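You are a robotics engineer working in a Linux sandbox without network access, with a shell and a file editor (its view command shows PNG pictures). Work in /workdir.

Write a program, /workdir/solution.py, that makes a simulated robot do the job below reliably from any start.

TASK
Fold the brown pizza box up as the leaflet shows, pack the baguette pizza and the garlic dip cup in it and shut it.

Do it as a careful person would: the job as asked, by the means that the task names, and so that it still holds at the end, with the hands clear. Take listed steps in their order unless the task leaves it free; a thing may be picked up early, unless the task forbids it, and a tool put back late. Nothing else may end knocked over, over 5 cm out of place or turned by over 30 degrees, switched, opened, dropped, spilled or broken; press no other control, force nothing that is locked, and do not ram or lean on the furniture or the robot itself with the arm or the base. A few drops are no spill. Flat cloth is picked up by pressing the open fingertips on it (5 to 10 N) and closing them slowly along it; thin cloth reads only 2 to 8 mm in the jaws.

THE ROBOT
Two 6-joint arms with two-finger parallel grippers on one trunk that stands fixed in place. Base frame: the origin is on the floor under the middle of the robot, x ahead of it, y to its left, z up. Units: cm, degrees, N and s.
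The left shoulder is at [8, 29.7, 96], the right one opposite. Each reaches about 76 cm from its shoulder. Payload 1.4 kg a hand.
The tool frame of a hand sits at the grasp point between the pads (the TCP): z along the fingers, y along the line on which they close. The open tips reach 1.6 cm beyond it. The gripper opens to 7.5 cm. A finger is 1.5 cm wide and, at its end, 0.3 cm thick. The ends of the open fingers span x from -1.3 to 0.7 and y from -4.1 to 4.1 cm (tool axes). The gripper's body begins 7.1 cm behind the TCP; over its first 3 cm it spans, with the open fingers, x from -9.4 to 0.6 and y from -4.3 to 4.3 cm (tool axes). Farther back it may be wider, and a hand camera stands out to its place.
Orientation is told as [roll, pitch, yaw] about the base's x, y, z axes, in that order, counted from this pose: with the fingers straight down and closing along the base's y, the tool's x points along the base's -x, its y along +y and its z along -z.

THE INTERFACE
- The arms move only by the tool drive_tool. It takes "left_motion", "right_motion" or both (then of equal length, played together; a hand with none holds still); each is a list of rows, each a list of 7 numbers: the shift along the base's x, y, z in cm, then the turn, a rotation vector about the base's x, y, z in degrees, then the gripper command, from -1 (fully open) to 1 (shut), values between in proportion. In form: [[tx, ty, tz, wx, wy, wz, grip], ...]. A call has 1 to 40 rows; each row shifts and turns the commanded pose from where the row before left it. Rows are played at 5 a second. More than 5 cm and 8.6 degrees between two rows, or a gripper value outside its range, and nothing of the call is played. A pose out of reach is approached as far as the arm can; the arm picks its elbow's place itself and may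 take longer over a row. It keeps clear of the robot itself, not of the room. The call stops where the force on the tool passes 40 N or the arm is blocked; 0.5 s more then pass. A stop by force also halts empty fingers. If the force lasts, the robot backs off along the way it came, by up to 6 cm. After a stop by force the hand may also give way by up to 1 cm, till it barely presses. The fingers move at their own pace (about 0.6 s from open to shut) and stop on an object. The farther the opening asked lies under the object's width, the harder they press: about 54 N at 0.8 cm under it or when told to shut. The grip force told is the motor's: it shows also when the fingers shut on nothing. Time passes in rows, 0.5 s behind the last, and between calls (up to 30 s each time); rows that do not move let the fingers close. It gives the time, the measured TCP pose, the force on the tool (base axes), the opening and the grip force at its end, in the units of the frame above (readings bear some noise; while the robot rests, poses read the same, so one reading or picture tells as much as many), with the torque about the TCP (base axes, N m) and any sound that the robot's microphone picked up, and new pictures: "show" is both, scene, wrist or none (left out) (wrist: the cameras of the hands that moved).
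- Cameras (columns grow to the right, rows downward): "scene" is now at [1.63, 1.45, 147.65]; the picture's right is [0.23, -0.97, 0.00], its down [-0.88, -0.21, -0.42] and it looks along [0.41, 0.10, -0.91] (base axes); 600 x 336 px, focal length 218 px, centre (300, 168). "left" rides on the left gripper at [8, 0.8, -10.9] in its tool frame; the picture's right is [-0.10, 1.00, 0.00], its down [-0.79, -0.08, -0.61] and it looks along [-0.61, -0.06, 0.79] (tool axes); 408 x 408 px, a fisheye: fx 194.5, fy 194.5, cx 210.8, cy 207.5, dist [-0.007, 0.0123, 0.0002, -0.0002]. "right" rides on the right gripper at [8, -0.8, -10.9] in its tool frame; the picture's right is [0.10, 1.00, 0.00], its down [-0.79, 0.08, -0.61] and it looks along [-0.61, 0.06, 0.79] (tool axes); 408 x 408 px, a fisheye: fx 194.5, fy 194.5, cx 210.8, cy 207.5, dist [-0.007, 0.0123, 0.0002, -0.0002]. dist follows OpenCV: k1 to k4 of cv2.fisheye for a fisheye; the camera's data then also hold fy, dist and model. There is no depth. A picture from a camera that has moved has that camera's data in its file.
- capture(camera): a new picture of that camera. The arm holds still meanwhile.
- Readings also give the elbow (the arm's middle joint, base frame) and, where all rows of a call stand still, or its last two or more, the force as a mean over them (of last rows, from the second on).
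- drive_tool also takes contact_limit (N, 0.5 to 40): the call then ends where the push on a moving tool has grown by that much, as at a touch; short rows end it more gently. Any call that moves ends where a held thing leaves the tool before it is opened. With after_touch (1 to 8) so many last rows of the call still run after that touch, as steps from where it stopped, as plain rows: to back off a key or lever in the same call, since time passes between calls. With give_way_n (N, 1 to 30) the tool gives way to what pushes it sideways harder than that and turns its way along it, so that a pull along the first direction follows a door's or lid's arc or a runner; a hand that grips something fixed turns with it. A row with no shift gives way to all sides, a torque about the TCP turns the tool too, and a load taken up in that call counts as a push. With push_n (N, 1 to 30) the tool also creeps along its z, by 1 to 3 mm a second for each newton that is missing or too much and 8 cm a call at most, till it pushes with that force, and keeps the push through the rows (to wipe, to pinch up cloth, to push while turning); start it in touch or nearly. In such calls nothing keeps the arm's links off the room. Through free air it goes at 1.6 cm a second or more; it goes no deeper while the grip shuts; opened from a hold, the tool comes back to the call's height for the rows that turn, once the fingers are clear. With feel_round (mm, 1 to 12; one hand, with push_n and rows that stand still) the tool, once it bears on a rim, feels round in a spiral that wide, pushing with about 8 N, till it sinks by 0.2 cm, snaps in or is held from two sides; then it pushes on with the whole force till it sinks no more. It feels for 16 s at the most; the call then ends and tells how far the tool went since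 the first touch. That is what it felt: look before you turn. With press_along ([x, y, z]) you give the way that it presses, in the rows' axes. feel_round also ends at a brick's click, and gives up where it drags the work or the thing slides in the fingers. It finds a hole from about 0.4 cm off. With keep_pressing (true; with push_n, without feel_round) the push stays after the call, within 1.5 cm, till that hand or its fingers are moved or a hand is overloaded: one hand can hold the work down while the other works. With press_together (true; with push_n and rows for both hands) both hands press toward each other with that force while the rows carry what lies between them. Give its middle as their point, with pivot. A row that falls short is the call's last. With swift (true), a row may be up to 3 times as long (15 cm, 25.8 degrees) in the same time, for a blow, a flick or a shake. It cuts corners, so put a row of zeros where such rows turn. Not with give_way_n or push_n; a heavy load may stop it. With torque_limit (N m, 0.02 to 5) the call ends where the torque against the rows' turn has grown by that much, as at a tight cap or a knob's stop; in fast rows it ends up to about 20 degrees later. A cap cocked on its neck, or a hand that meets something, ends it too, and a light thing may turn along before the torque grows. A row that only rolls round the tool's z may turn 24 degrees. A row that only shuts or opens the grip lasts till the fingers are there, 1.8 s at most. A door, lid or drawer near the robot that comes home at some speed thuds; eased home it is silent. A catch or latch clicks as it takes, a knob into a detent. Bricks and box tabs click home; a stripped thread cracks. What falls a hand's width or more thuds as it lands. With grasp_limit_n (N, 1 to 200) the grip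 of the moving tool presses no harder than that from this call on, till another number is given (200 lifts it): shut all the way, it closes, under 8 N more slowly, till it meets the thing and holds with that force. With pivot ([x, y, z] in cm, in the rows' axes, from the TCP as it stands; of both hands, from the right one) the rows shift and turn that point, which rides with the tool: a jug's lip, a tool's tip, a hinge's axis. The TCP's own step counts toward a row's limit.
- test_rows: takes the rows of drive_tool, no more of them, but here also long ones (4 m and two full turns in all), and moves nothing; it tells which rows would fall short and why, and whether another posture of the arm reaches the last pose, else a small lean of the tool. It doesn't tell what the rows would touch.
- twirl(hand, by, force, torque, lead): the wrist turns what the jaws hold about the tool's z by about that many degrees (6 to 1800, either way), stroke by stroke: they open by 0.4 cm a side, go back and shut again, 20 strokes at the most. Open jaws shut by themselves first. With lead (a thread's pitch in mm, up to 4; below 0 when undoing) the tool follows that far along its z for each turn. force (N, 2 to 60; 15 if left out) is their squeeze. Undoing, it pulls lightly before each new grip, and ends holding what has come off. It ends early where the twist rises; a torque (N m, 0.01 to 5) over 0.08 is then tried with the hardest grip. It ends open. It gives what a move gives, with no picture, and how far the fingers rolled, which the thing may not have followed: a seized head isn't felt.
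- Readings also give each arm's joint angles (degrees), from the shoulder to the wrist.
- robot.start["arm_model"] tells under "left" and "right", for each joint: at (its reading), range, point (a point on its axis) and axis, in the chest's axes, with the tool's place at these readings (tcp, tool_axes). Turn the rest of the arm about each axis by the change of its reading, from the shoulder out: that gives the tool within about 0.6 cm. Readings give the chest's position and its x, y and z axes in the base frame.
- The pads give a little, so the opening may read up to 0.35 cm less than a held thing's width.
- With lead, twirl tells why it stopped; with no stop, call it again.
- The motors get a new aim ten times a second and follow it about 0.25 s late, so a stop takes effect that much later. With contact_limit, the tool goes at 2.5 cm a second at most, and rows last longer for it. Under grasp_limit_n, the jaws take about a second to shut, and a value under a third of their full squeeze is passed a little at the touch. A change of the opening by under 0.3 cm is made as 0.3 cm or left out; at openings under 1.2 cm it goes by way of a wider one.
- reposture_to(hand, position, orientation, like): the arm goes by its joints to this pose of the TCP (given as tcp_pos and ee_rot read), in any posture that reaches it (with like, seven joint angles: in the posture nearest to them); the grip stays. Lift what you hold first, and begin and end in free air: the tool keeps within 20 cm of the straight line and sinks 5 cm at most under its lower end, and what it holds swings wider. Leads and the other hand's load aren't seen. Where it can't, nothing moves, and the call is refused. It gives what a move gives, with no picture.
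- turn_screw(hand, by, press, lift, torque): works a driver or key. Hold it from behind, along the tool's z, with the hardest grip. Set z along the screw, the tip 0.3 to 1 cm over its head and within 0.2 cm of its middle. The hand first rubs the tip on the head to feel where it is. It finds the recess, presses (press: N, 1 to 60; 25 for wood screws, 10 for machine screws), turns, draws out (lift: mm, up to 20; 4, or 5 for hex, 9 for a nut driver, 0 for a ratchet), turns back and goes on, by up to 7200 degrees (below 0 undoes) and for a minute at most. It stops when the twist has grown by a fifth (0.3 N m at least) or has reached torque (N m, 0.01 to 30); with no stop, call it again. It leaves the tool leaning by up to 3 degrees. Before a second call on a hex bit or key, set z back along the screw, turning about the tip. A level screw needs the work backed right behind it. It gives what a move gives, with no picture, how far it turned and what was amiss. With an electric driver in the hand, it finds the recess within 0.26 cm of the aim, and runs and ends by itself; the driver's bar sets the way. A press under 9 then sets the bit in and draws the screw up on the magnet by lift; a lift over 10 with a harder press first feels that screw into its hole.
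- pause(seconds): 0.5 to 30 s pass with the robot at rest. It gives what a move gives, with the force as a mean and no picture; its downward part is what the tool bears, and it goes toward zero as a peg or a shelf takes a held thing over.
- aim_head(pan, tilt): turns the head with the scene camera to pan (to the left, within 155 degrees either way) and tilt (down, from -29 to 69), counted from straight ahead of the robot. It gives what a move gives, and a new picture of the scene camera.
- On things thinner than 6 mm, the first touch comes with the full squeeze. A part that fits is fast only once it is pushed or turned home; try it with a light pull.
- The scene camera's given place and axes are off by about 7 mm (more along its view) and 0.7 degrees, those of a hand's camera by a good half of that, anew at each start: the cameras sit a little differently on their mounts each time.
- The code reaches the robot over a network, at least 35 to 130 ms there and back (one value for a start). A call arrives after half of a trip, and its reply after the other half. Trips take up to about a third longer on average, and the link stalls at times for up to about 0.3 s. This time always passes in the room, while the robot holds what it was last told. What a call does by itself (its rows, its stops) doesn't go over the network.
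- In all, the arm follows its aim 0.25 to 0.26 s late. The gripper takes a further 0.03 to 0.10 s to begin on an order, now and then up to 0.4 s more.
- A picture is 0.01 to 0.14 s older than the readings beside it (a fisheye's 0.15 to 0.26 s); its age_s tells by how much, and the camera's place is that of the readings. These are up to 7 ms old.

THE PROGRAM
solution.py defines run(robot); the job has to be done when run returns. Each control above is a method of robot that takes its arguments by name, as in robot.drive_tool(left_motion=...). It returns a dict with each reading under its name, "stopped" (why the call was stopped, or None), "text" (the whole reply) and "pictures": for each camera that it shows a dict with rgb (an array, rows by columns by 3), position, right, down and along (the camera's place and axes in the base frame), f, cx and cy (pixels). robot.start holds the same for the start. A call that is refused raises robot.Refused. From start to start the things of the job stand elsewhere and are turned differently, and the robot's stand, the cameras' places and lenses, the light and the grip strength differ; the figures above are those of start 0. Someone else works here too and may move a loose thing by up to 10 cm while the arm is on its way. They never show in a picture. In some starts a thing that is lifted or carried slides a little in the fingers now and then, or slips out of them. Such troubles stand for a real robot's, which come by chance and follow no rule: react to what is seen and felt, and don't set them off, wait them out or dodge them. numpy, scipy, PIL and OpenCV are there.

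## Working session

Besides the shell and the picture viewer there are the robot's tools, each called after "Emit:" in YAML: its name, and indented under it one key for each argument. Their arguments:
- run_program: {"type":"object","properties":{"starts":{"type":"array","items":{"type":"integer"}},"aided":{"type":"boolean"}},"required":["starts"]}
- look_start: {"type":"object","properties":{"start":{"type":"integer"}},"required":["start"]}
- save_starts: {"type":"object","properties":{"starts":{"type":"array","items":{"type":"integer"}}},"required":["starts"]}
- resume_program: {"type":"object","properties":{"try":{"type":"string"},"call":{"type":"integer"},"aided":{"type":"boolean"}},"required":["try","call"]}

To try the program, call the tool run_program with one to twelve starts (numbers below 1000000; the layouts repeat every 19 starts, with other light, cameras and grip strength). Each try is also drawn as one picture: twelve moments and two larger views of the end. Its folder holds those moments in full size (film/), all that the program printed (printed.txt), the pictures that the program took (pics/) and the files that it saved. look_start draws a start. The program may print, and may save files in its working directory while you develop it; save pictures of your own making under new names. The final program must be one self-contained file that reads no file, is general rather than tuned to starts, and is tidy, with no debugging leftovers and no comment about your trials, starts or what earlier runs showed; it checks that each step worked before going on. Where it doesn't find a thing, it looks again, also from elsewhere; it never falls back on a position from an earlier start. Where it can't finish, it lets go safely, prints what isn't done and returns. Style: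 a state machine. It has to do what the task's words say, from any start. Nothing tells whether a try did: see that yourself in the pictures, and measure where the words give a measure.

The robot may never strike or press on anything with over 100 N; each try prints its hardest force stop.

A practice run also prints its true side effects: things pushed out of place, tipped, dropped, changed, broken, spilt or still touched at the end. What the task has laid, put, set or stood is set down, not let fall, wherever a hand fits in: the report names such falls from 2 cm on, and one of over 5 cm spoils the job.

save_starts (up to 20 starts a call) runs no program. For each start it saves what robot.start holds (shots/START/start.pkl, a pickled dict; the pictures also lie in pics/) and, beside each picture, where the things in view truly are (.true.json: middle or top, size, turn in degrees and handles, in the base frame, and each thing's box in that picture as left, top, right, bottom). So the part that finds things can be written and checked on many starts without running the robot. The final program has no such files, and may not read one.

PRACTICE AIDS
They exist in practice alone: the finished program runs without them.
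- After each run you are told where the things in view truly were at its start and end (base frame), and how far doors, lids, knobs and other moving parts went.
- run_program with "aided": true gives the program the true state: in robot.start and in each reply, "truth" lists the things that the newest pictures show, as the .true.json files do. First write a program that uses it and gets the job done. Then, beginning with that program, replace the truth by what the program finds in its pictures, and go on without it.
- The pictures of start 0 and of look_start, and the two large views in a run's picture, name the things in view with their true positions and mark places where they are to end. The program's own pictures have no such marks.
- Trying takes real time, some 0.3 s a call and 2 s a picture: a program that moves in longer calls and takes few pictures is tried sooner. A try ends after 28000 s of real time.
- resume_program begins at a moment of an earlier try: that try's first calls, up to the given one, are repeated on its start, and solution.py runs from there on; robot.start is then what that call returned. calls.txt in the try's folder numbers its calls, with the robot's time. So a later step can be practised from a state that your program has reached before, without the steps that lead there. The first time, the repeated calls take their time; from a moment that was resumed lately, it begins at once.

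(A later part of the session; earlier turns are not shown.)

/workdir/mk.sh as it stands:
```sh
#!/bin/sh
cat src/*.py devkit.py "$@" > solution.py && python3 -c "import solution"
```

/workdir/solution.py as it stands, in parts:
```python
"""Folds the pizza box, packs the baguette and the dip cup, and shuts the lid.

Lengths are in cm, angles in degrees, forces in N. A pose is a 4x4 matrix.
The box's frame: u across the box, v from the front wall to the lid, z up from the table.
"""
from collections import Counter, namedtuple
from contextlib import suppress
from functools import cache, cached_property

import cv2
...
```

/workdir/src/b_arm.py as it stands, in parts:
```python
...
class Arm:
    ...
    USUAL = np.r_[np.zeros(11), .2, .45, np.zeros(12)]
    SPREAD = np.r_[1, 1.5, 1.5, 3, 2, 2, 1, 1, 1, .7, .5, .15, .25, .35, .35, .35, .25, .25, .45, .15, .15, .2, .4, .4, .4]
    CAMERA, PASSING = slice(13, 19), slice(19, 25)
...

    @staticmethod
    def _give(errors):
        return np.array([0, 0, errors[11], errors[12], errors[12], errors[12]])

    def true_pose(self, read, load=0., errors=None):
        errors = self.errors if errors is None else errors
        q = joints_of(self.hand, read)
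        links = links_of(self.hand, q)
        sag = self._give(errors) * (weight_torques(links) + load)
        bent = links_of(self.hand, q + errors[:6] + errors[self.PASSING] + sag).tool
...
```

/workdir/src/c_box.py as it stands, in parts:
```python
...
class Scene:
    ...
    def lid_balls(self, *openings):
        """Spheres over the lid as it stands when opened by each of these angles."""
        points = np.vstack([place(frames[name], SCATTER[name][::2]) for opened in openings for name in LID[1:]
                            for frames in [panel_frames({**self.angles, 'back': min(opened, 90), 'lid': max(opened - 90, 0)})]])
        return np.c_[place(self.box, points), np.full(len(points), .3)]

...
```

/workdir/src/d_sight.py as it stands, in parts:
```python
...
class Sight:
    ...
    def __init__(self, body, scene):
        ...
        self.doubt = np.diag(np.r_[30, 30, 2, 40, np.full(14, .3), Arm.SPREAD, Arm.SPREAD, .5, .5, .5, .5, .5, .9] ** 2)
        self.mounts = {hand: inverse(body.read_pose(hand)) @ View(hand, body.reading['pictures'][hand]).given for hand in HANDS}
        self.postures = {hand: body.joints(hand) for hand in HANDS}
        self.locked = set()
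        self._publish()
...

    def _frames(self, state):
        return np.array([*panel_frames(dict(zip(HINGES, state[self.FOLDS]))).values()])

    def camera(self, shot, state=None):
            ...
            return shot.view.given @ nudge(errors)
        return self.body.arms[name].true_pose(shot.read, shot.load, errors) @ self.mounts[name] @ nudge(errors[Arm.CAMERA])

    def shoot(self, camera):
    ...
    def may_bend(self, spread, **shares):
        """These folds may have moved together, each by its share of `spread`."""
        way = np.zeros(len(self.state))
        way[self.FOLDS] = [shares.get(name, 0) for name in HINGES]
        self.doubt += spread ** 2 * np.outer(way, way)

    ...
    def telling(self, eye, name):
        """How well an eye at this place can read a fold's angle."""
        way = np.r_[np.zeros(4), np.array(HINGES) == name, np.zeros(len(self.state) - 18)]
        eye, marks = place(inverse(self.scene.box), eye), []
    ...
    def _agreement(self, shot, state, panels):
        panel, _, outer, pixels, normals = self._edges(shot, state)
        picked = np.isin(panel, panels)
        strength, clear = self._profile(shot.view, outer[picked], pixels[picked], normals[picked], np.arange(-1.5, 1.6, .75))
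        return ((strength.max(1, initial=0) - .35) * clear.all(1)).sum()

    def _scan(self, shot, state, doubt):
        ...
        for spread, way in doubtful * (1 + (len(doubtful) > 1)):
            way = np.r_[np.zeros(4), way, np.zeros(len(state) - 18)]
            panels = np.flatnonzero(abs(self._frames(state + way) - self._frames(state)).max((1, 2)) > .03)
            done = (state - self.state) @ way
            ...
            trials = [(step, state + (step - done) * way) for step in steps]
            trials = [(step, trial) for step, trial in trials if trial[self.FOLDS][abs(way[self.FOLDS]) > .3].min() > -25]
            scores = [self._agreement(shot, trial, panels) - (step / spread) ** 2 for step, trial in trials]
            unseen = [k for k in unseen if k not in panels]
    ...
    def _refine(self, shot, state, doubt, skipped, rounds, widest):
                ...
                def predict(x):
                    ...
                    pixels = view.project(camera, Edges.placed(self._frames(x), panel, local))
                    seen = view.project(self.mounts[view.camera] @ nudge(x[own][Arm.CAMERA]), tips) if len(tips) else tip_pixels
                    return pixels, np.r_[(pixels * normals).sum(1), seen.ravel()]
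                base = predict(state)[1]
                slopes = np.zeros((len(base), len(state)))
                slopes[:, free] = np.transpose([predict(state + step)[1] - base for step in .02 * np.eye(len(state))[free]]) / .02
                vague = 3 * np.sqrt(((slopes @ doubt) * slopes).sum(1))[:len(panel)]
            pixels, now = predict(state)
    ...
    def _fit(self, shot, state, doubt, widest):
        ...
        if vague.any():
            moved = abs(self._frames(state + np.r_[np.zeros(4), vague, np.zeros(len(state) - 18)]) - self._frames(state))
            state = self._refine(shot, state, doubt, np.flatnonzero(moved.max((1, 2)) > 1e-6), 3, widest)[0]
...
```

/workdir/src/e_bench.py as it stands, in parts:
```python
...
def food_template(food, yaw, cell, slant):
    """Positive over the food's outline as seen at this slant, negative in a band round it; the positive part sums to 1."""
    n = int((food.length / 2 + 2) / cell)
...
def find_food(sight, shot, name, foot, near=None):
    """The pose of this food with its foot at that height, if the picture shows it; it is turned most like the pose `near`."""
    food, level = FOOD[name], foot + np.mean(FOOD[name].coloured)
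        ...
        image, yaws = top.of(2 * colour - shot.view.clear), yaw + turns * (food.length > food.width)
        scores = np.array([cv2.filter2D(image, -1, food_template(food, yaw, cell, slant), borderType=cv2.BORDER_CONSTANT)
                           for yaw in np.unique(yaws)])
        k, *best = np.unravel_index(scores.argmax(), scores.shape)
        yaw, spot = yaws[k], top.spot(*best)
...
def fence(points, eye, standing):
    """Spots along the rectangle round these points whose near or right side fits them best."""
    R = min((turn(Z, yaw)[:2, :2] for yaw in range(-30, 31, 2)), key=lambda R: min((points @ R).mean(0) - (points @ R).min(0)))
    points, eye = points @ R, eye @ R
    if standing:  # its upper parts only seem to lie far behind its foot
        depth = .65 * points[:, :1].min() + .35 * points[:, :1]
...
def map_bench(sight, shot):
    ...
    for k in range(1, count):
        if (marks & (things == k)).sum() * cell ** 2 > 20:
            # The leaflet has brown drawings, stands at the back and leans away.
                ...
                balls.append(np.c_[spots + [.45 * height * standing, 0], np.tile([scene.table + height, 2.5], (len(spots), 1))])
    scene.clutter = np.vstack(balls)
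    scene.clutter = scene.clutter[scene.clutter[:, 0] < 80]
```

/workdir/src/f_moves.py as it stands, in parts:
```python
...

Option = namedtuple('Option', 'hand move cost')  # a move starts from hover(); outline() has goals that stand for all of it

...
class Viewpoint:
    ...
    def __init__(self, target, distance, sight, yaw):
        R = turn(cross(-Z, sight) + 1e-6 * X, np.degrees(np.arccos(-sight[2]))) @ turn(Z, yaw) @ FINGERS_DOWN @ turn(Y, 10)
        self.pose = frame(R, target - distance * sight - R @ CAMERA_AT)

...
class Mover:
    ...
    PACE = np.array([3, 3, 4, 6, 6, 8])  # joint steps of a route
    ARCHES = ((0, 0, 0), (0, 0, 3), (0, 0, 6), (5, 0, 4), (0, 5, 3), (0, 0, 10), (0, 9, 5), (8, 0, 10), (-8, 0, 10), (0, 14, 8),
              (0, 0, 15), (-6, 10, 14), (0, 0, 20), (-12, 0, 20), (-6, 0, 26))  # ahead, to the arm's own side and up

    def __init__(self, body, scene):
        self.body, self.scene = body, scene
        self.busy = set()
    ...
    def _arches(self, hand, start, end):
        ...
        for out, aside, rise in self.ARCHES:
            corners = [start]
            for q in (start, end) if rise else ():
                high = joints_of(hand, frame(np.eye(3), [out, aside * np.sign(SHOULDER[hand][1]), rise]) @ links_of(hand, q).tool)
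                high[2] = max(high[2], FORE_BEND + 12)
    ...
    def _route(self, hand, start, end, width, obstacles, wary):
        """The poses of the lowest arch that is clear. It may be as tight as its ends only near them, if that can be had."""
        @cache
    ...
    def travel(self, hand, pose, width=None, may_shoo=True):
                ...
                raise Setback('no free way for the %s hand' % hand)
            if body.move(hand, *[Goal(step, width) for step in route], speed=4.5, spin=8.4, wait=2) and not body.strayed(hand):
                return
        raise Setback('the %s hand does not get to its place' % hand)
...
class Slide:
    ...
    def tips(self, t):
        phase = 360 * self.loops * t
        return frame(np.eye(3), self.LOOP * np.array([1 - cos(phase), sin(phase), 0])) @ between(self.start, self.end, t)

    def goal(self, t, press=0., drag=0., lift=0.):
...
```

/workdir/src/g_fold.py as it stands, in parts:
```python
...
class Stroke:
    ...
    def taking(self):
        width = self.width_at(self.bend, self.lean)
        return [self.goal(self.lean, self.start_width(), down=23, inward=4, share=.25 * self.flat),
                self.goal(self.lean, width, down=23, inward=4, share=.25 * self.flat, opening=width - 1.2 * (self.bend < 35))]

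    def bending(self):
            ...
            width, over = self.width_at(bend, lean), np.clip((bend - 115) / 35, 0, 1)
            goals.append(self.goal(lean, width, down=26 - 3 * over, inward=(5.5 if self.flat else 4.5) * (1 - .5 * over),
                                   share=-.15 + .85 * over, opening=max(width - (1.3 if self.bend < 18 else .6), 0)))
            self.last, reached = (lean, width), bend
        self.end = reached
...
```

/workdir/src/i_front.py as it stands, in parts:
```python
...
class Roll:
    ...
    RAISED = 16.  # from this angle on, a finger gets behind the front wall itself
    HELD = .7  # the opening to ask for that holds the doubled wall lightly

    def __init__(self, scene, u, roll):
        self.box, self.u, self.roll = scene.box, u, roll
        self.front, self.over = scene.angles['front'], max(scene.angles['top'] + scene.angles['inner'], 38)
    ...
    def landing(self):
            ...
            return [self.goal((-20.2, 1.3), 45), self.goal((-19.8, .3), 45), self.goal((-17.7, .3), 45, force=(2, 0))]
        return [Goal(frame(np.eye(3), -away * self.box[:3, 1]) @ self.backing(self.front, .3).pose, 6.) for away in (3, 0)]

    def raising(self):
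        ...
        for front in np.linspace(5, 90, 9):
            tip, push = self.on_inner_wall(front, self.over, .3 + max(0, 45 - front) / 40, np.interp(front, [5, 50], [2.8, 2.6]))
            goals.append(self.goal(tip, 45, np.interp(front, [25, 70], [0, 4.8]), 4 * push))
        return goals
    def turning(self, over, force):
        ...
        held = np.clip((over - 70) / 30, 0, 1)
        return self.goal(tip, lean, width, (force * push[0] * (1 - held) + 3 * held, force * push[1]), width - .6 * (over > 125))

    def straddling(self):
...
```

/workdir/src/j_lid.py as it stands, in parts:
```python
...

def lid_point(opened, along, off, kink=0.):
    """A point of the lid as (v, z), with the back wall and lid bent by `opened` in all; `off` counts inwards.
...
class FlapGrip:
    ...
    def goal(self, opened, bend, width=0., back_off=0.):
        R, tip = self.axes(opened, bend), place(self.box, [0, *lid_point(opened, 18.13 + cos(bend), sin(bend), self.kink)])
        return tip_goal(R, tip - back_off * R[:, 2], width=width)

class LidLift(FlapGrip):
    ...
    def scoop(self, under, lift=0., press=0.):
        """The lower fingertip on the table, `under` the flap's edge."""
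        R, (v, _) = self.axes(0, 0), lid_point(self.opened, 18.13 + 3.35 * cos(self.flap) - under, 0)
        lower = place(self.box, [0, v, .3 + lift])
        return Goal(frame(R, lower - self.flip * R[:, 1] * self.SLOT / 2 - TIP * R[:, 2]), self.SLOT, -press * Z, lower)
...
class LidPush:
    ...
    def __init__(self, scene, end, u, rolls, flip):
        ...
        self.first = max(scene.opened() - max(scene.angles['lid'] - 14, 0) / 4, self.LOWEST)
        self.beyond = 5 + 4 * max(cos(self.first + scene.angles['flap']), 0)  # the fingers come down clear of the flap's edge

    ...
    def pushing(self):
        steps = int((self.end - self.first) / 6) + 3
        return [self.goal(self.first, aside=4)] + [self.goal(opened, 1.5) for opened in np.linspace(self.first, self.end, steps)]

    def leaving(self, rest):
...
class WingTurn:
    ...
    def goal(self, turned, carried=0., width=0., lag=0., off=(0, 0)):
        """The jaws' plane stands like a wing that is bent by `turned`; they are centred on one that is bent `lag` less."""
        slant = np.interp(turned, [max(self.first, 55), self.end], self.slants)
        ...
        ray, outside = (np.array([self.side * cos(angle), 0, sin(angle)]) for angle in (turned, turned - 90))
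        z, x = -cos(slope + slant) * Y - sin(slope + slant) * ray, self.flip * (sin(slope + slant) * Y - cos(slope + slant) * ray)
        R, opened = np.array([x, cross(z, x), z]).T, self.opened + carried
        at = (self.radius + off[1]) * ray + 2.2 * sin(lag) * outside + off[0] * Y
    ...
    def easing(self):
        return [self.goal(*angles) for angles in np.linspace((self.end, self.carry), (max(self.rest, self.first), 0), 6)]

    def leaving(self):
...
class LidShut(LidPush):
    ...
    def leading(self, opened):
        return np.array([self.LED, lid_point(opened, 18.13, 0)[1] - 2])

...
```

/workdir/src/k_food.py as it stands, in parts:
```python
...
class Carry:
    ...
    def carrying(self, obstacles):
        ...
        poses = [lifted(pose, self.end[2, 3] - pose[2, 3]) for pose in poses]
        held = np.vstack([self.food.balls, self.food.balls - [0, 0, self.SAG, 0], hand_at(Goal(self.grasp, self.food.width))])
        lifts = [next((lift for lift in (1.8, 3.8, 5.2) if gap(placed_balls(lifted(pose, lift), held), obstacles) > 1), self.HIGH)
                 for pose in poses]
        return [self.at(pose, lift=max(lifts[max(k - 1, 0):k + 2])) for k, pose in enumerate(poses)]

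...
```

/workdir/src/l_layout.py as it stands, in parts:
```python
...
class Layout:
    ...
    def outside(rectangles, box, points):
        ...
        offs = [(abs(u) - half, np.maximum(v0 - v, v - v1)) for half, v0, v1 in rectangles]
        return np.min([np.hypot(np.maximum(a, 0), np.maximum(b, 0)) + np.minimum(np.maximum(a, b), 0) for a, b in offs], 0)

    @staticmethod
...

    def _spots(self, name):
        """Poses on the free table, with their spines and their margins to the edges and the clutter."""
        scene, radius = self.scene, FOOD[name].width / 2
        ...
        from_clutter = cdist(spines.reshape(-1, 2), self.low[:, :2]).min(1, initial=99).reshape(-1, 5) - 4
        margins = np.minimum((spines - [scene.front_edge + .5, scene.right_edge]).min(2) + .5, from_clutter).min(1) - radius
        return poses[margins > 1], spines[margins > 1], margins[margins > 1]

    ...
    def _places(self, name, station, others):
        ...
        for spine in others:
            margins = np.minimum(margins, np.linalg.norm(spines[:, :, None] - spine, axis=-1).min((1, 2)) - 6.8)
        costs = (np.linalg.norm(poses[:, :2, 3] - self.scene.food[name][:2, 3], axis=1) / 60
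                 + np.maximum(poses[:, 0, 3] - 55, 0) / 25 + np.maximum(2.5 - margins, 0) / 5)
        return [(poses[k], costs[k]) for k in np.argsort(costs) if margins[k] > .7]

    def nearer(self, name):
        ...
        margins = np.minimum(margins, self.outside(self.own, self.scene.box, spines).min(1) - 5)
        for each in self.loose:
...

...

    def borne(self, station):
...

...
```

```bash
cd /workdir && cat > /tmp/tidy.py <<'EOF'
from ed import *
sub('b_', "    SPREAD = np.r_[1, 1.5, 1.5, 3, 2, 2, 1, 1, 1, .7, .5, .15, .25, .35, .35, .35, .25, .25, .45, .15, .15, .2, .4, .4, .4]",
 "    SPREAD = np.r_[(1, 1.5, 1.5, 3, 2, 2), (1, 1, 1, .7, .5), (.15, .25),\n                   (.35, .35, .35, .25, .25, .45), (.15, .15, .2, .4, .4, .4)]")
sub('c_', """        points = np.vstack([place(frames[name], SCATTER[name][::2]) for opened in openings for name in LID[1:]
                            for frames in [panel_frames({**self.angles, 'back': min(opened, 90), 'lid': max(opened - 90, 0)})]])
""", """        stances = [panel_frames({**self.angles, 'back': min(opened, 90), 'lid': max(opened - 90, 0)})
                   for opened in openings]
        points = np.vstack([place(frames[name], SCATTER[name][::2]) for frames in stances for name in LID[1:]])
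""")
sub('d_', """        self.mounts = {hand: inverse(body.read_pose(hand)) @ View(hand, body.reading['pictures'][hand]).given for hand in HANDS}
""", """        self.mounts = {hand: inverse(body.read_pose(hand)) @ View(hand, body.reading['pictures'][hand]).given
                       for hand in HANDS}
""")
sub('d_', """        return self.body.arms[name].true_pose(shot.read, shot.load, errors) @ self.mounts[name] @ nudge(errors[Arm.CAMERA])
""", """        tool = self.body.arms[name].true_pose(shot.read, shot.load, errors)
        return tool @ self.mounts[name] @ nudge(errors[Arm.CAMERA])
""")
sub('d_', """        picked = np.isin(panel, panels)
        strength, clear = self._profile(shot.view, outer[picked], pixels[picked], normals[picked], np.arange(-1.5, 1.6, .75))
""", """        picked, steps = np.isin(panel, panels), np.arange(-1.5, 1.6, .75)
        strength, clear = self._profile(shot.view, outer[picked], pixels[picked], normals[picked], steps)
""")
sub('d_', """    def _frames(self, state):
""", """    def _bent(self, folds):
        \"\"\"A change of the state that bends the folds by these angles.\"\"\"
        change = np.zeros(len(self.state))
        change[self.FOLDS] = folds
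        return change

    def _frames(self, state):
""")
sub('d_', """        way = np.zeros(len(self.state))
        way[self.FOLDS] = [shares.get(name, 0) for name in HINGES]
""", """        way = self._bent([shares.get(name, 0) for name in HINGES])
""")
sub('d_', "way = np.r_[np.zeros(4), np.array(HINGES) == name, np.zeros(len(self.state) - 18)]", "way = self._bent(np.array(HINGES) == name)")
sub('d_', "            way = np.r_[np.zeros(4), way, np.zeros(len(state) - 18)]\n", "            way = self._bent(way)\n")
sub('d_', """            trials = [(step, trial) for step, trial in trials if trial[self.FOLDS][abs(way[self.FOLDS]) > .3].min() > -25]
""", """            trials = [(step, trial) for step, trial in trials if trial[abs(way) > .3].min() > -25]
""")
sub('d_', """                    seen = view.project(self.mounts[view.camera] @ nudge(x[own][Arm.CAMERA]), tips) if len(tips) else tip_pixels
""", """                    seen = tip_pixels
                    if len(tips):
                        seen = view.project(self.mounts[view.camera] @ nudge(x[own][Arm.CAMERA]), tips)
""")
sub('d_', """                slopes[:, free] = np.transpose([predict(state + step)[1] - base for step in .02 * np.eye(len(state))[free]]) / .02
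""", """                for column in free:
                    slopes[:, column] = (predict(state + .02 * np.eye(len(state))[column])[1] - base) / .02
""")
sub('d_', "moved = abs(self._frames(state + np.r_[np.zeros(4), vague, np.zeros(len(state) - 18)]) - self._frames(state))", "moved = abs(self._frames(state + self._bent(vague)) - self._frames(state))")
sub('e_', '''"""Positive over the food's outline as seen at this slant, negative in a band round it; the positive part sums to 1."""''',
 '''"""Positive over the food as seen at this slant, negative in a band round it; the positive part sums to 1."""''')
sub('e_', '''"""The pose of this food with its foot at that height, if the picture shows it; it is turned most like the pose `near`."""''',
 '''"""The pose of this food with its foot at that height, if the picture shows it, turned most like the pose `near`."""''')
sub('e_', """        scores = np.array([cv2.filter2D(image, -1, food_template(food, yaw, cell, slant), borderType=cv2.BORDER_CONSTANT)
                           for yaw in np.unique(yaws)])
""", """        templates = [food_template(food, each, cell, slant) for each in np.unique(yaws)]
        scores = np.array([cv2.filter2D(image, -1, template, borderType=cv2.BORDER_CONSTANT) for template in templates])
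""")
sub('e_', """    R = min((turn(Z, yaw)[:2, :2] for yaw in range(-30, 31, 2)), key=lambda R: min((points @ R).mean(0) - (points @ R).min(0)))
""", """    R = min((turn(Z, yaw)[:2, :2] for yaw in range(-30, 31, 2)),
            key=lambda axes: min((points @ axes).mean(0) - (points @ axes).min(0)))
""")
cut('e_', "        if (marks & (things == k)).sum()", "    scene.clutter = np.vstack(balls)", """        thing = marks & (things == k)
        if thing.sum() * cell ** 2 > 20:
            # The leaflet has brown drawings, stands at the back and leans away.
            standing = (printed & (things == k)).sum() * cell ** 2 > 20 and np.percentile(x[thing], 10) > 48
            spots = fence(top.points[thing][:, :2], top.camera[:2, 3], standing)
            for height in np.arange(1, 28 if standing else 5, 3.):
                level_and_radius = np.tile([scene.table + height, 2.5], (len(spots), 1))
                balls.append(np.c_[spots + [.45 * height * standing, 0], level_and_radius])
""")
sub('f_', "Option = namedtuple('Option', 'hand move cost')  # a move starts from hover(); outline() has goals that stand for all of it",
 "# A move starts from its hover(); its outline() has goals that stand for all of it.\nOption = namedtuple('Option', 'hand move cost')")
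sub('f_', """        R = turn(cross(-Z, sight) + 1e-6 * X, np.degrees(np.arccos(-sight[2]))) @ turn(Z, yaw) @ FINGERS_DOWN @ turn(Y, 10)
""", """        tilt = turn(cross(-Z, sight) + 1e-6 * X, np.degrees(np.arccos(-sight[2])))
        R = tilt @ turn(Z, yaw) @ FINGERS_DOWN @ turn(Y, 10)
""")
cut('f_', "    ARCHES = (", "\n    def __init__(self, body, scene):", """    # How far the corners of a route lie ahead of its ends, to the arm's own side and above them
    ARCHES = ((0, 0, 0), (0, 0, 3), (0, 0, 6), (5, 0, 4), (0, 5, 3), (0, 0, 10), (0, 9, 5), (8, 0, 10), (-8, 0, 10),
              (0, 14, 8), (0, 0, 15), (-6, 10, 14), (0, 0, 20), (-12, 0, 20), (-6, 0, 26))
""")
sub('f_', """            corners = [start]
""", """            corners, shift = [start], frame(np.eye(3), [out, aside * np.sign(SHOULDER[hand][1]), rise])
""")
sub('f_', "joints_of(hand, frame(np.eye(3), [out, aside * np.sign(SHOULDER[hand][1]), rise]) @ links_of(hand, q).tool)", "joints_of(hand, shift @ links_of(hand, q).tool)")
sub('f_', '''"""The poses of the lowest arch that is clear. It may be as tight as its ends only near them, if that can be had."""''',
 '''"""The poses of the lowest clear arch; if possible, it is as tight as its ends only near them."""''')
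sub('f_', """            if body.move(hand, *[Goal(step, width) for step in route], speed=4.5, spin=8.4, wait=2) and not body.strayed(hand):
""", """            goals = [Goal(step, width) for step in route]
            if body.move(hand, *goals, speed=4.5, spin=8.4, wait=2) and not body.strayed(hand):
""")
sub('f_', """        return frame(np.eye(3), self.LOOP * np.array([1 - cos(phase), sin(phase), 0])) @ between(self.start, self.end, t)
""", """        loop = self.LOOP * np.array([1 - cos(phase), sin(phase), 0])
        return frame(np.eye(3), loop) @ between(self.start, self.end, t)
""")
sub('g_', """        width = self.width_at(self.bend, self.lean)
        return [self.goal(self.lean, self.start_width(), down=23, inward=4, share=.25 * self.flat),
                self.goal(self.lean, width, down=23, inward=4, share=.25 * self.flat, opening=width - 1.2 * (self.bend < 35))]
""", """        width, press = self.width_at(self.bend, self.lean), dict(down=23, inward=4, share=.25 * self.flat)
        return [self.goal(self.lean, self.start_width(), **press),
                self.goal(self.lean, width, **press, opening=width - 1.2 * (self.bend < 35))]
""")
sub('g_', """            goals.append(self.goal(lean, width, down=26 - 3 * over, inward=(5.5 if self.flat else 4.5) * (1 - .5 * over),
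                                   share=-.15 + .85 * over, opening=max(width - (1.3 if self.bend < 18 else .6), 0)))
""", """            press = dict(down=26 - 3 * over, inward=(5.5 if self.flat else 4.5) * (1 - .5 * over), share=.85 * over - .15)
            goals.append(self.goal(lean, width, **press, opening=max(width - (1.3 if self.bend < 18 else .6), 0)))
""".replace("            press = dict(down=26 - 3 * over, inward=(5.5 if self.flat else 4.5) * (1 - .5 * over), share=.85 * over - .15)\n",
"            inward = (5.5 if self.flat else 4.5) * (1 - .5 * over)\n            press = dict(down=26 - 3 * over, inward=inward, share=.85 * over - .15)\n"))
sub('i_', """        return [Goal(frame(np.eye(3), -away * self.box[:3, 1]) @ self.backing(self.front, .3).pose, 6.) for away in (3, 0)]
""", """        backing = self.backing(self.front, .3).pose
        return [Goal(frame(np.eye(3), -away * self.box[:3, 1]) @ backing, 6.) for away in (3, 0)]
""")
sub('i_', """            tip, push = self.on_inner_wall(front, self.over, .3 + max(0, 45 - front) / 40, np.interp(front, [5, 50], [2.8, 2.6]))
""", """            off, radius = .3 + max(0, 45 - front) / 40, np.interp(front, [5, 50], [2.8, 2.6])
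            tip, push = self.on_inner_wall(front, self.over, off, radius)
""")
sub('i_', """        return self.goal(tip, lean, width, (force * push[0] * (1 - held) + 3 * held, force * push[1]), width - .6 * (over > 125))
""", """        press = force * push[0] * (1 - held) + 3 * held, force * push[1]
        return self.goal(tip, lean, width, press, width - .6 * (over > 125))
""")
sub('j_', """        R, tip = self.axes(opened, bend), place(self.box, [0, *lid_point(opened, 18.13 + cos(bend), sin(bend), self.kink)])
""", """        R = self.axes(opened, bend)
        tip = place(self.box, [0, *lid_point(opened, LID_LENGTH + cos(bend), sin(bend), self.kink)])
""")
sub('j_', "def lid_point(opened", "LID_LENGTH = 18.13\n\n\ndef lid_point(opened")
sub('j_', "        R, (v, _) = self.axes(0, 0), lid_point(self.opened, 18.13 + 3.35 * cos(self.flap) - under, 0)\n",
 "        R, (v, _) = self.axes(0, 0), lid_point(self.opened, LID_LENGTH + 3.35 * cos(self.flap) - under, 0)\n")
sub('j_', "lid_point(opened, 18.13, 0)[1] - 2", "lid_point(opened, LID_LENGTH, 0)[1] - 2")
sub('j_', "  # the fingers come down clear of the flap's edge", "  # clear of the flap's edge")
sub('j_', """        steps = int((self.end - self.first) / 6) + 3
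        return [self.goal(self.first, aside=4)] + [self.goal(opened, 1.5) for opened in np.linspace(self.first, self.end, steps)]
""", """        steps = np.linspace(self.first, self.end, int((self.end - self.first) / 6) + 3)
        return [self.goal(self.first, aside=4)] + [self.goal(opened, 1.5) for opened in steps]
""")
sub('j_', '''"""The jaws' plane stands like a wing that is bent by `turned`; they are centred on one that is bent `lag` less."""''',
 '''"""The jaws' plane stands like a wing bent by `turned`; they are centred on one that is bent `lag` less."""''')
sub('j_', """        z, x = -cos(slope + slant) * Y - sin(slope + slant) * ray, self.flip * (sin(slope + slant) * Y - cos(slope + slant) * ray)
""", """        z = -cos(slope + slant) * Y - sin(slope + slant) * ray
        x = self.flip * (sin(slope + slant) * Y - cos(slope + slant) * ray)
""")
sub('j_', """        return [self.goal(*angles) for angles in np.linspace((self.end, self.carry), (max(self.rest, self.first), 0), 6)]
""", """        last = max(self.rest, self.first), 0
        return [self.goal(*angles) for angles in np.linspace((self.end, self.carry), last, 6)]
""")
sub('k_', """        held = np.vstack([self.food.balls, self.food.balls - [0, 0, self.SAG, 0], hand_at(Goal(self.grasp, self.food.width))])
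        lifts = [next((lift for lift in (1.8, 3.8, 5.2) if gap(placed_balls(lifted(pose, lift), held), obstacles) > 1), self.HIGH)
                 for pose in poses]
""", """        sagged = self.food.balls - [0, 0, self.SAG, 0]
        held = np.vstack([self.food.balls, sagged, hand_at(Goal(self.grasp, self.food.width))])
        lifts = [min([lift for lift in (1.8, 3.8, 5.2) if gap(placed_balls(lifted(pose, lift), held), obstacles) > 1],
                     default=self.HIGH) for pose in poses]
""")
sub('l_', """        return np.min([np.hypot(np.maximum(a, 0), np.maximum(b, 0)) + np.minimum(np.maximum(a, b), 0) for a, b in offs], 0)
""", """        return np.min([np.hypot(*np.maximum(off, 0)) + np.minimum(np.maximum(*off), 0) for off in offs], 0)
""")
sub('l_', """        margins = np.minimum((spines - [scene.front_edge + .5, scene.right_edge]).min(2) + .5, from_clutter).min(1) - radius
""", """        from_edges = (spines - [scene.front_edge, scene.right_edge - .5]).min(2)
        margins = np.minimum(from_edges, from_clutter).min(1) - radius
""")
sub('l_', """        for each in self.loose:
            spine = self.spine(each, self.scene.food[each])
            margins = np.minimum(margins, np.linalg.norm(spines[:, :, None] - spine, axis=-1).min((1, 2)) - 6.8 * (each != name))
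        costs = abs(poses[:, 0, 3] - 42) / 15 + np.linalg.norm(poses[:, :2, 3] - self.scene.food[name][:2, 3], axis=1) / 60
""", """        for each in self.loose:
            distances = self._distances(spines, self.spine(each, self.scene.food[each]))
            margins = np.minimum(margins, distances - 6.8 * (each != name))
        costs = self._carrying_costs(name, poses) + abs(poses[:, 0, 3] - 42) / 15
""")
sub('l_', """            margins = np.minimum(margins, np.linalg.norm(spines[:, :, None] - spine, axis=-1).min((1, 2)) - 6.8)
        costs = (np.linalg.norm(poses[:, :2, 3] - self.scene.food[name][:2, 3], axis=1) / 60
                 + np.maximum(poses[:, 0, 3] - 55, 0) / 25 + np.maximum(2.5 - margins, 0) / 5)
""", """            margins = np.minimum(margins, self._distances(spines, spine) - 6.8)
        costs = (self._carrying_costs(name, poses)
                 + np.maximum(poses[:, 0, 3] - 55, 0) / 25 + np.maximum(2.5 - margins, 0) / 5)
""")
sub('l_', """    def _spots(self, name):
""", """    @staticmethod
    def _distances(spines, spine):
        return np.linalg.norm(spines[:, :, None] - spine, axis=-1).min((1, 2))

    def _carrying_costs(self, name, poses):
        return np.linalg.norm(poses[:, :2, 3] - self.scene.food[name][:2, 3], axis=1) / 60

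    def _spots(self, name):
""")
sub('l_', """        return [name for name in self.loose if self._leeway(name, self.spine(name, self.scene.food[name]), station) < -slack]
""", """        return [name for name in self.loose
                if self._leeway(name, self.spine(name, self.scene.food[name]), station) < -slack]
""")
sub('l_', """        return self.scene.within_edges(place(station, [(-7.8, -9, 0), (-7.8, 7, 0), (-7, 23.5, 0), (0, self.own[1][1] - 1.5, 0)]))
""", """        pinned = [(-7.8, -9, 0), (-7.8, 7, 0), (-7, 23.5, 0), (0, self.own[1][1] - 1.5, 0)]
        return self.scene.within_edges(place(station, pinned))
""")
sub('m_', """            if pose is None or known is not None and behind(shot.hiding, eye, place(pose, FOOD[name].balls[:, :3]), 1.5).any():
                continue
            if known is None or cdist(Layout.spine(name, known), Layout.spine(name, pose)).min(1).max() > 2:
                scene.food[name] = pose
""", """            if pose is None:
                continue
            in_full_view = not behind(shot.hiding, eye, place(pose, FOOD[name].balls[:, :3]), 1.5).any()
            if known is None or in_full_view and cdist(Layout.spine(name, known), Layout.spine(name, pose)).min(1).max() > 2:
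                scene.food[name] = pose
""".replace("            if known is None or in_full_view and cdist(Layout.spine(name, known), Layout.spine(name, pose)).min(1).max() > 2:\n",
"            moved = known is not None and cdist(Layout.spine(name, known), Layout.spine(name, pose)).min(1).max() > 2\n            if known is None or moved and in_full_view:\n"))
sub('m_', """        pose = find_food(self.sight, shot, name, near[2, 3] if held else scene.table + CARD * over_floor(scene.box, near), near)
""", """        foot = near[2, 3] if held else scene.table + CARD * over_floor(scene.box, near)
        pose = find_food(self.sight, shot, name, foot, near)
""")
sub('m_', '''"""Plans a move with a hold, puts the one hand on the box and the other over its place; gives the move's option."""''',
 '''"""Plans a move with a hold, puts one hand on the box and the other over its place; gives the move's option."""''')
sub('m_', """                  for u, v in spots for yaw in range(-120, 121, 30) for roll in (0, 15, -15, 30) for spread in (OPEN, 3.5)]
        options = [Option(hand, slide, cost) for slide, cost in slides if gap(hand_at(slide.goal(0)), aboard) > .4
                   for hand in HANDS if all(gap(taken_by(hand, goal), lid) > 1.5 for goal in (slide.hover(), slide.goal(0)))]
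""", """                  for u, v in spots for yaw in range(-120, 121, 30)
                  for roll in (0, 15, -15, 30) for spread in (OPEN, 3.5)]
        options = [Option(hand, slide, cost) for slide, cost in slides
                   if gap(hand_at(slide.goal(0)), aboard) > .4 for hand in HANDS
                   if all(gap(taken_by(hand, goal), lid) > 1.5 for goal in (slide.hover(), slide.goal(0)))]
""")
cut('m_', "        ends = [(end, cost + apart(start, end)[1] / 400)", "        return self.mover.choose(options, scene.clutter, snug)",
"""        ends = [(pose @ frame(turn(Z, yaw), 0 * Z), cost) for pose, cost in places[:12] + places[12::len(places) // 12 + 1]
                for yaw in range(0, 360, 180 if name == 'baguette' else 30)]
        ends = [(end, cost + apart(start, end)[1] / 400) for end, cost in ends]
        grips = [(hand, grasp, cost) for hand in HANDS for grasp, cost in grasps(name)
                 if self.mover.ease(hand, [Goal(start @ grasp, OPEN)], scene.clutter, 0, snug) > 0]
        options = [Option(hand, Carry(name, start, end, grasp), cost + extra)
                   for hand, grasp, cost in grips for end, extra in ends]
""".replace("        ends = [(pose @ frame(turn(Z, yaw), 0 * Z), cost) for pose, cost in places[:12] + places[12::len(places) // 12 + 1]\n",
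"        places = places[:12] + places[12::len(places) // 12 + 1]\n        ends = [(pose @ frame(turn(Z, yaw), 0 * Z), cost) for pose, cost in places\n"))
sub('m_', '''"""Sets the held food down at the carry's end or, if it cannot get there or the box has gone from there, where it lay."""''',
 '''"""Sets the held food down at the carry's end or, if it cannot get there or the box has gone, where it lay."""''')
sub('n_', """        rolls = ROLLS[:1] if bend < 7.5 and len(flap.panels) == 1 else ROLLS  # only a level fingertip catches a flat edge
""", """        rolls = ROLLS[:1] if bend < 7.5 and len(flap.panels) == 1 else ROLLS  # only a level tip catches a flat edge
""")
sub('n_', """                   for flip in (1, -1) for roll in rolls for along in (0, -flap.spread, flap.spread) for effort in (1, .92)]
""", """                   for flip in (1, -1) for roll in rolls
                   for along in (0, -flap.spread, flap.spread) for effort in (1, .92)]
""")
sub('n_', """                   for stroke, cost in strokes if self.scene.within_edges(stroke.tip) > 2.2 + 3 * least for hand in HANDS]
""", """                   for stroke, cost in strokes if self.scene.within_edges(stroke.tip) > 2.2 + 3 * least
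                   for hand in HANDS]
""")
sub('n_', """            roll = self.mover.choose([Option('right', Roll(scene, u, roll), abs(roll + 20) / 70) for roll in (0, -15, -22, -28)],
                                     scene.obstacles(FRONT), least=least)
""", """            options = [Option('right', Roll(scene, u, roll), abs(roll + 20) / 70) for roll in (0, -15, -22, -28)]
            roll = self.mover.choose(options, scene.obstacles(FRONT), least=least)
""")
sub('n_', """        self.sight.expect(1.5, **{'front': 89.5, 'top': 78, 'inner': 102, 'fear+': 90, 'fear-': 90, 'side+': 89, 'side-': 89})
""", """        self.sight.expect(1.5, **Roll.PINCHED)
""")
sub('i_', """    HELD = .7  # the opening to ask for that holds the doubled wall lightly
""", """    HELD = .7  # the opening to ask for that holds the doubled wall lightly
    PINCHED = {'front': 89.5, 'top': 78, 'inner': 102, 'fear+': 90, 'fear-': 90, 'side+': 89, 'side-': 89}
    LOCKED = {'front': 89.4, 'top': 86, 'inner': 93, 'fear+': 89.5, 'fear-': 89.5, 'side+': 89, 'side-': 89}
""")
sub('p_', "self.sight.lock(**dict(zip(FRONT + ('side+', 'side-'), (89.4, 86, 93, 89.5, 89.5, 89, 89))))", "self.sight.lock(**Roll.LOCKED)")
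sub('n_', '''"""Shuts the jaws on the two walls: hard if the tabs scrape along the floor, then so lightly that they can sink."""''',
 '''"""Shuts the jaws on the two walls: hard if the tabs scrape on the floor, then lightly so that they can sink."""''')
sub('n_', """        hold = option and self.plan_hold('right', spots, -20 * Z, np.vstack([avoid, swept(option)]), least, (20, 35, 45))
""", """        if option is None:
            return None
        hold = self.plan_hold('right', spots, -20 * Z, np.vstack([avoid, swept(option)]), least, (20, 35, 45))
""")
sub('n_', """        spots = [(0, -2, CARD), (3, -2, CARD), (0, -4, CARD), (3, -4.5, CARD)]
        if option is None:
            return None
""", """        if option is None:
            return None
        spots = [(0, -2, CARD), (3, -2, CARD), (0, -4, CARD), (3, -4.5, CARD)]
""")
sub('n_', """            move = self.mover.choose([Option('left', LidLift(scene, top, roll, flip), abs(roll) / 100 + (80 - top) / 30)
                                      for top in (80, 70, 60) for roll in ROLLS for flip in (1, -1)], obstacles, least=least)
""", """            lifts = [Option('left', LidLift(scene, top, roll, flip), abs(roll) / 100 + (80 - top) / 30)
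                     for top in (80, 70, 60) for roll in ROLLS for flip in (1, -1)]
            move = self.mover.choose(lifts, obstacles, least=least)
""")
sub('n_', """            moves = [(FlapTurn(scene, goal, roll, flip), abs(roll) / 100) for roll in (*ROLLS, 38, -38) for flip in (1, -1)]
""", """            moves = [(FlapTurn(scene, goal, roll, flip), abs(roll) / 100)
                     for roll in (*ROLLS, 38, -38) for flip in (1, -1)]
""")
sub('n_', """        option = self.mover.choose([Option('left', move, cost) for move, cost in moves], scene.obstacles(LID), least=least)
""", """        option = self.mover.choose([Option('left', *move) for move in moves], scene.obstacles(LID), least=least)
""")
cut('n_', "            shut = self.mover.choose([Option('left', LidShut(", "    def shut_lid(self):", """            options = [Option('left', LidShut(scene, u, rolls, 1), cost) for rolls, cost in LidPush.ROLLS]
            shut = self.mover.choose(options, np.vstack([scene.food_balls(), scene.clutter]), least=least)
            if shut:
                avoid = np.vstack([scene.lid_balls(130, 145, 160), swept(shut)])
                hold = self.plan_hold('right', [(-2.2 * u, -8.8, 4.65)], -12 * Z, avoid, least, (40, 50, 58), FRONT)
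                if hold:
                    return shut, hold
        return None

""")
sub('n_', """            if not body.move(hand, *goals, speed=1, spin=4, wait=2, grasp_limit_n=12) or apart(seat, body.pose('right'))[0] > 1.1:
""", """            arrived = body.move(hand, *goals, speed=1, spin=4, wait=2, grasp_limit_n=12)
            if not arrived or apart(seat, body.pose('right'))[0] > 1.1:
""")
sub('n_', """    def inside(self, name):
        \"\"\"Tells whether the food lies on the box's floor, clear of the walls.\"\"\"
        spine = place(inverse(self.scene.box), np.c_[Layout.spine(name, self.scene.food[name]), np.zeros(5)])
        return abs(spine[:, :2] - [0, .2]).max() + FOOD[name].width / 2 < 8.3
""", """    def spine_in_box(self, name):
        return Layout.spine(name, inverse(self.scene.box) @ self.scene.food[name])

    def inside(self, name):
        \"\"\"Tells whether the food lies on the box's floor, clear of the walls.\"\"\"
        return abs(self.spine_in_box(name) - [0, .2]).max() + FOOD[name].width / 2 < 8.3
""")
sub('n_', "            taken = place(inverse(self.scene.box), np.c_[Layout.spine('baguette', self.scene.food['baguette']), np.zeros(5)])\n", "            taken = self.spine_in_box('baguette')\n")
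sub('n_', "cdist([(u, v + .4)], taken[:, :2])", "cdist([(u, v + .4)], taken)")
sub('p_', "TRAY_STATION, LID_STATION = (40., 15., 2.), (42., 11., 5.)  # the box's x, y and yaw for which the arms best reach these parts\n",
 "# The box's x, y and yaw for which the arms best reach the tray and the lid\nTRAY_STATION, LID_STATION = (40., 15., 2.), (42., 11., 5.)\n")
sub('p_', """        for hand, v in zip(HANDS, (10, -2)):
""", """        fallbacks = [(slanted(azimuth, slant), .2 + slant / 200) for azimuth in (-40, 0, 40) for slant in (20, 40)]
        for hand, v in zip(HANDS, (10, -2)):
""")
sub('p_', "[(slanted(azimuth, slant), 0)] + [(slanted(a, s), .2 + s / 200) for a in (-40, 0, 40) for s in (20, 40)]", "[(slanted(azimuth, slant), 0), *fallbacks]")
EOF
PYTHONPATH= python3 -c "exec(open('/tmp/tidy.py').read())" && for f in src/*.py; do awk -v f=$f 'length>120 {print f":"FNR": "$0}' $f; done; cat src/*.py > /tmp/sol.py; python3 -m pyflakes /tmp/sol.py 2>&1 | head; python3 -m pycodestyle --version
```

```text
python3.13: No module named pyflakes
python3.13: No module named pycodestyle
```

```bash
cd /workdir && cat > unused.py <<'EOF'
import ast,re,collections,sys
src=open(sys.argv[1]).read(); t=ast.parse(src)
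loads=collections.Counter()
for n in ast.walk(t):
    if isinstance(n,ast.Name) and isinstance(n.ctx,ast.Load): loads[n.id]+=1
    if isinstance(n,ast.Attribute) and isinstance(n.ctx,ast.Load): loads[n.attr]+=1
    if isinstance(n,ast.Constant) and isinstance(n.value,str): loads[n.value]+=1
for n in ast.walk(t):
    if isinstance(n,(ast.FunctionDef,ast.ClassDef)) and not loads[n.name] and not n.name.startswith('__'): print('unused def',n.name,n.lineno)
    if isinstance(n,ast.Attribute) and isinstance(n.ctx,ast.Store) and not loads[n.attr]: print('unused attr',n.attr,n.lineno)
    if isinstance(n,ast.Name) and isinstance(n.ctx,ast.Store) and not loads[n.id] and n.id!='_': print('unused name',n.id,n.lineno)
    if isinstance(n,ast.alias) and not loads[n.asname or n.name]: print('unused import',n.name)
    if isinstance(n,ast.FunctionDef):
        used={m.id for m in ast.walk(n) if isinstance(m,ast.Name) and isinstance(m.ctx,ast.Load)}
        for a in n.args.args+n.args.kwonlyargs:
            if a.arg not in used and a.arg!='self': print('unused arg',n.name,a.arg)
        for m in ast.walk(n):
            if isinstance(m,ast.Name) and isinstance(m.ctx,ast.Store) and m.id not in used and m.id!='_': print('unused local',n.name,m.id)
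L=src.split('\n')
for i,l in enumerate(L):
    if l.startswith('# ------'):
        b=0
        while L[i-1-b]=='': b+=1
        a=0
        while L[i+1+a]=='': a+=1
        print(i+1,b,a,l[66:],'|',L[i+1+a][:20])
    if l!=l.rstrip(): print('trailing',i+1)
EOF
python3 unused.py /tmp/sol.py; grep -n "#" /tmp/sol.py | grep -v "# -----" | cut -c1-200
```

```text
unused def run 2765
76 1 1  the arms | SHOULDER = {'left': 
317 1 1  the box and the bench | CARD = .3
472 2 1  pictures | def blur(image, sigm
853 2 1  finding the food, the table's edges and the clutter | class TopView:
973 2 1  moving about | class Setback(Except
1148 2 1  holding and sliding the box | def tip_goal(R, tip,
1223 1 1  creasing a flap that lies on the table | Flap = namedtuple('F
1338 2 2  the ears | def free_axes(toward
1404 2 1  the front wall | class Roll:
1508 3 1  the lid | LID_LENGTH = 18.13
1737 2 1  carrying the food | def grasps(name):
1790 2 1  sharing out the table | class Layout:
1906 2 1  working by sight | def slanted(azimuth,
2255 2 1  the steps of the folding | ROLLS = (0, -15, 15,
2621 2 1  the job | # The box's x, y and
80:JOINT_STIFFNESS = np.radians([80., 80, 80, 10, 10, 10])  # N m per degree
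85:                         for x in np.linspace(.6, -.6 - .9 * up, 4) for s in (-1, 1)])  # their hull, from the tip
295:        if apart(self.aim[idle], braced)[0] > .7:  # a stop slackens the other arm too
495:            grey = colour[335:395, 180:240].reshape(-1, 3)  # the gripper's housing
583:    FOLDS = slice(4, 18)  # they follow the box's x, y, z and yaw
585:    FINGERTIP = np.array([.68, .19, TIP])  # as the camera sees it; y counts from the pad
635:    # What the robot's own work changes
679:    # Fitting the box to a picture
933:    if standing:  # its upper parts only seem to lie far behind its foot
963:            # The leaflet has brown drawings, stands at the back and leans away.
979:# A move starts from its hover(); its outline() has goals that stand for all of it.
1030:    PACE = np.array([3, 3, 4, 6, 6, 8])  # joint steps of a route
1031:    # How far the corners of a route lie ahead of its ends, to the arm's own side and above them
1358:    SPLAYED = -14.  # how an ear stands before it is folded
1412:    RAISED = 16.  # from this angle on, a finger gets behind the front wall itself
1413:    HELD = .7  # the opening to ask for that holds the doubled wall lightly
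1525:    SLOT, FLATTEST = 2.2, 55.  # the loose opening, and the most that the hand can lean over the table
1545:    TAKEN = 8.  # the lid's angle at the pinch
1578:    ALONG, LOWEST = 13., 14.  # where it is pushed, and the least angle at which the fingers get behind it
1584:        self.beyond = 5 + 4 * max(cos(self.first + scene.angles['flap']), 0)  # clear of the flap's edge
1641:    CORNER, DEPTH, WIDE = 16.2, 2., 6.  # where along the lid the wing is taken, how deep, and with what opening
1642:    WAYS_IN = ((7, 0), (1, 5))  # from over the lid's end or from beyond the wing's edge
1657:        slope = 0 if self.flip > 0 else 42  # the fingers have a straight edge and a sloping one
1675:        lag = self.first - self.bend  # jaws that close askew press the lid away from them
1697:    LED = -7.8  # the v at which the fingertip leads the flap down
1753:    SAG, HIGH = 1.2, 6.8  # how far it may slide down in the fingers, and the lift that then still clears a wall
1794:    # Rectangles in the box's frame as (half width, from v, to v)
1883:            for name in sorted(order):  # the long baguette has the first choice
1920:    # Looking
2011:            if abs(farther) < 2:  # a flat view tells the distance badly
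2016:    # Holding the box
2071:    # Placing the box
2162:    # Carrying food
2208:            if self.body.width(hand) > carry.food.grip + .65:  # the fingertips drag on the table
2223:                carry.grasp = lifted(grasp, Carry.SAG)  # it has slid down, and must not be pressed on to the floor
2227:        seen = self.see_food(hand, name, held=True)  # it may have slid along the fingers
2241:    # Leaving off
2250:        for hand in HANDS * 2:  # one may be in the other's way at first
2265:        self.misses = Counter()  # strokes that left their flap as it was
2274:        rolls = ROLLS[:1] if bend < 7.5 and len(flap.panels) == 1 else ROLLS  # only a level tip catches a flat edge
2304:        if name.startswith('side') and stroke.end > 140:  # the floor has bent its ears back
2328:    # The ears
2375:    # The front wall
2451:    # The back wall
2480:                self.crease('flap', 9 + 3 * attempt, 33 + 6 * attempt)  # only so that a fingertip gets under it
2503:    # The wings and the flap
2510:        else:  # the wrist cannot roll all the way in one grip; for the second one, the hand faces the other way
2561:    # Shutting
2593:        self.sight.expect(1, **shut.SPRUNG)  # the hands must get clear even if the lid has followed them up
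2597:    # Packing
2623:# The box's x, y and yaw for which the arms best reach the tray and the lid
2631:SHUT = 172.  # a lid that rests this far down has its flap behind the front wall
2632:MOST_SETBACKS = 7  # in one step
2709:        for ear in EARS:  # one that was only wedged against the floor may have come free
2737:        self.planned(self.plan_shut)  # the box is best moved while it is empty
```

```bash
cd /workdir && cat > final.py <<'EOF'
import glob,re
s=''.join(open(f).read() for f in sorted(glob.glob('src/*.py')))
s=re.sub(r'\n+(# -{20,} [^\n]*)\n+(?=def |class )',r'\n\n\n\1\n\n\n',s)
s=re.sub(r'\n+(# -{20,} [^\n]*)\n+(?=[^\ndc])',r'\n\n\n\1\n\n',s)
open('solution.py','w').write(s)
print(len(s.split('\n')),'lines; longest',max(map(len,s.split('\n'))))
EOF
python3 - <<'EOF'
from ed import *
cut('a_','"""Folds the pizza box','from collections','''"""Folds the pizza box, packs the baguette and the dip cup, and shuts the lid.

`Job`, at the end, is the state machine. It rests on `Folder` (the folds), `Worker` (looking, holding, sliding
and carrying), `Mover` (free ways for the arms), `Sight` (what the pictures tell) and `Body` (the robot's controls).

Lengths are in cm, angles in degrees, forces in N. A pose is a 4x4 matrix.
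The box's frame: u across the box, v from the front wall to the lid, z up from the table.
"""
''')
EOF
python3 final.py && python3 unused.py solution.py | head -20 && ./M done > /tmp/mock_after.txt; diff <(sed 's/cpu.*//' /tmp/mock_before.txt) <(sed 's/cpu.*//' /tmp/mock_after.txt) && echo same; cat off.py | head -30
```

```text
2780 lines; longest 120
unused def run 2778
80 2 1  the arms | SHOULDER = {'left': 
322 2 1  the box and the bench | CARD = .3
477 2 2  pictures | def blur(image, sigm
859 2 2  finding the food, the table's edges and the clutter | class TopView:
980 2 2  moving about | class Setback(Except
1156 2 2  holding and sliding the box | def tip_goal(R, tip,
1233 2 1  creasing a flap that lies on the table | Flap = namedtuple('F
1348 2 2  the ears | def free_axes(toward
1414 2 2  the front wall | class Roll:
1518 2 1  the lid | LID_LENGTH = 18.13
1747 2 2  carrying the food | def grasps(name):
1801 2 2  sharing out the table | class Layout:
1918 2 2  working by sight | def slanted(azimuth,
2268 2 1  the steps of the folding | ROLLS = (0, -15, 15,
2634 2 1  the job | # The box's x, y and
same
import glob,sys,time,json,pickle
exec(''.join(open(f).read() for f in sorted(glob.glob('src/*.py'))))
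f2=lambda a,n=2: ' '.join(f'{x:.{n}f}' for x in np.ravel(a))
class R:
    start=pickle.load(open('shots/0/start.pkl','rb'))
def load(f,when='after'):
    d=pickle.load(open(f,'rb')); b=Body(R); sc=Scene(); S=Sight(b,sc); S.mounts=d['mounts']
    S.state,S.doubt,S.postures=d['before']; sc.food=d['food']
    if when=='after': S.state=d['after']
    S._publish(); return S,Shot(View(d['camera'],d['pic']),*d['rest']),d
def grid(ims,cols,name='view/a.png'):
    H=max(i.shape[0] for i in ims);W=max(i.shape[1] for i in ims)
    ims=[np.pad(np.uint8(i),((0,H-i.shape[0]+2),(0,W-i.shape[1]+2),(0,0))) for i in ims]
    while len(ims)%cols: ims.append(ims[0]*0)
    cv2.imwrite(name,np.vstack([np.hstack(ims[i:i+cols]) for i in range(0,len(ims),cols)])[...,::-1])
def overlay(S,sh,d,state=None,scale=2.2,half=110,at=None):
    state=S.state if state is None else state
    panel,_,outer,px,nm=S._edges(sh,state); im=d['pic']['rgb']; im=np.clip(im*(215/np.percentile(im,90)),0,255).astype(np.uint8)
    c=np.int32(sh.view.project(S.camera(sh,state),place(S._box(state),at))) if at is not None else np.array([210,125])
    c=np.clip(c,half,np.array(im.shape[1::-1])-half); o=c-half
    im=cv2.resize(im[o[1]:o[1]+2*half,o[0]:o[0]+2*half],None,fx=scale,fy=scale,interpolation=cv2.INTER_CUBIC)
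    for p,k in zip(px,outer): cv2.circle(im,tuple(np.int32((p-o+.5)*scale)),1,(0,0,255) if k else (255,0,0),-1)
    return np.ascontiguousarray(im[::-1,::-1]) if sh.view.camera!='scene' else im
def with_truth(S,d):
    x=S.state.copy()
    for n,a in d['ang'].items(): x[4+HINGES.index(n)]=a
    return x
def state(f):
    import builtins; builtins.CLASSES=globals()
    n,ang,T,tag,job=pickle.load(open(f,'rb')); job.body.reading=R.start; vars(job.scene).setdefault('packed',set(getattr(job,'packed',()))); return job
```

```bash
cd /workdir && mkdir -p old/src_102 && cp src/*.py old/src_102/ && cp solution.py old/solution_102.py && grep -c truth solution.py
```

```text
0
```

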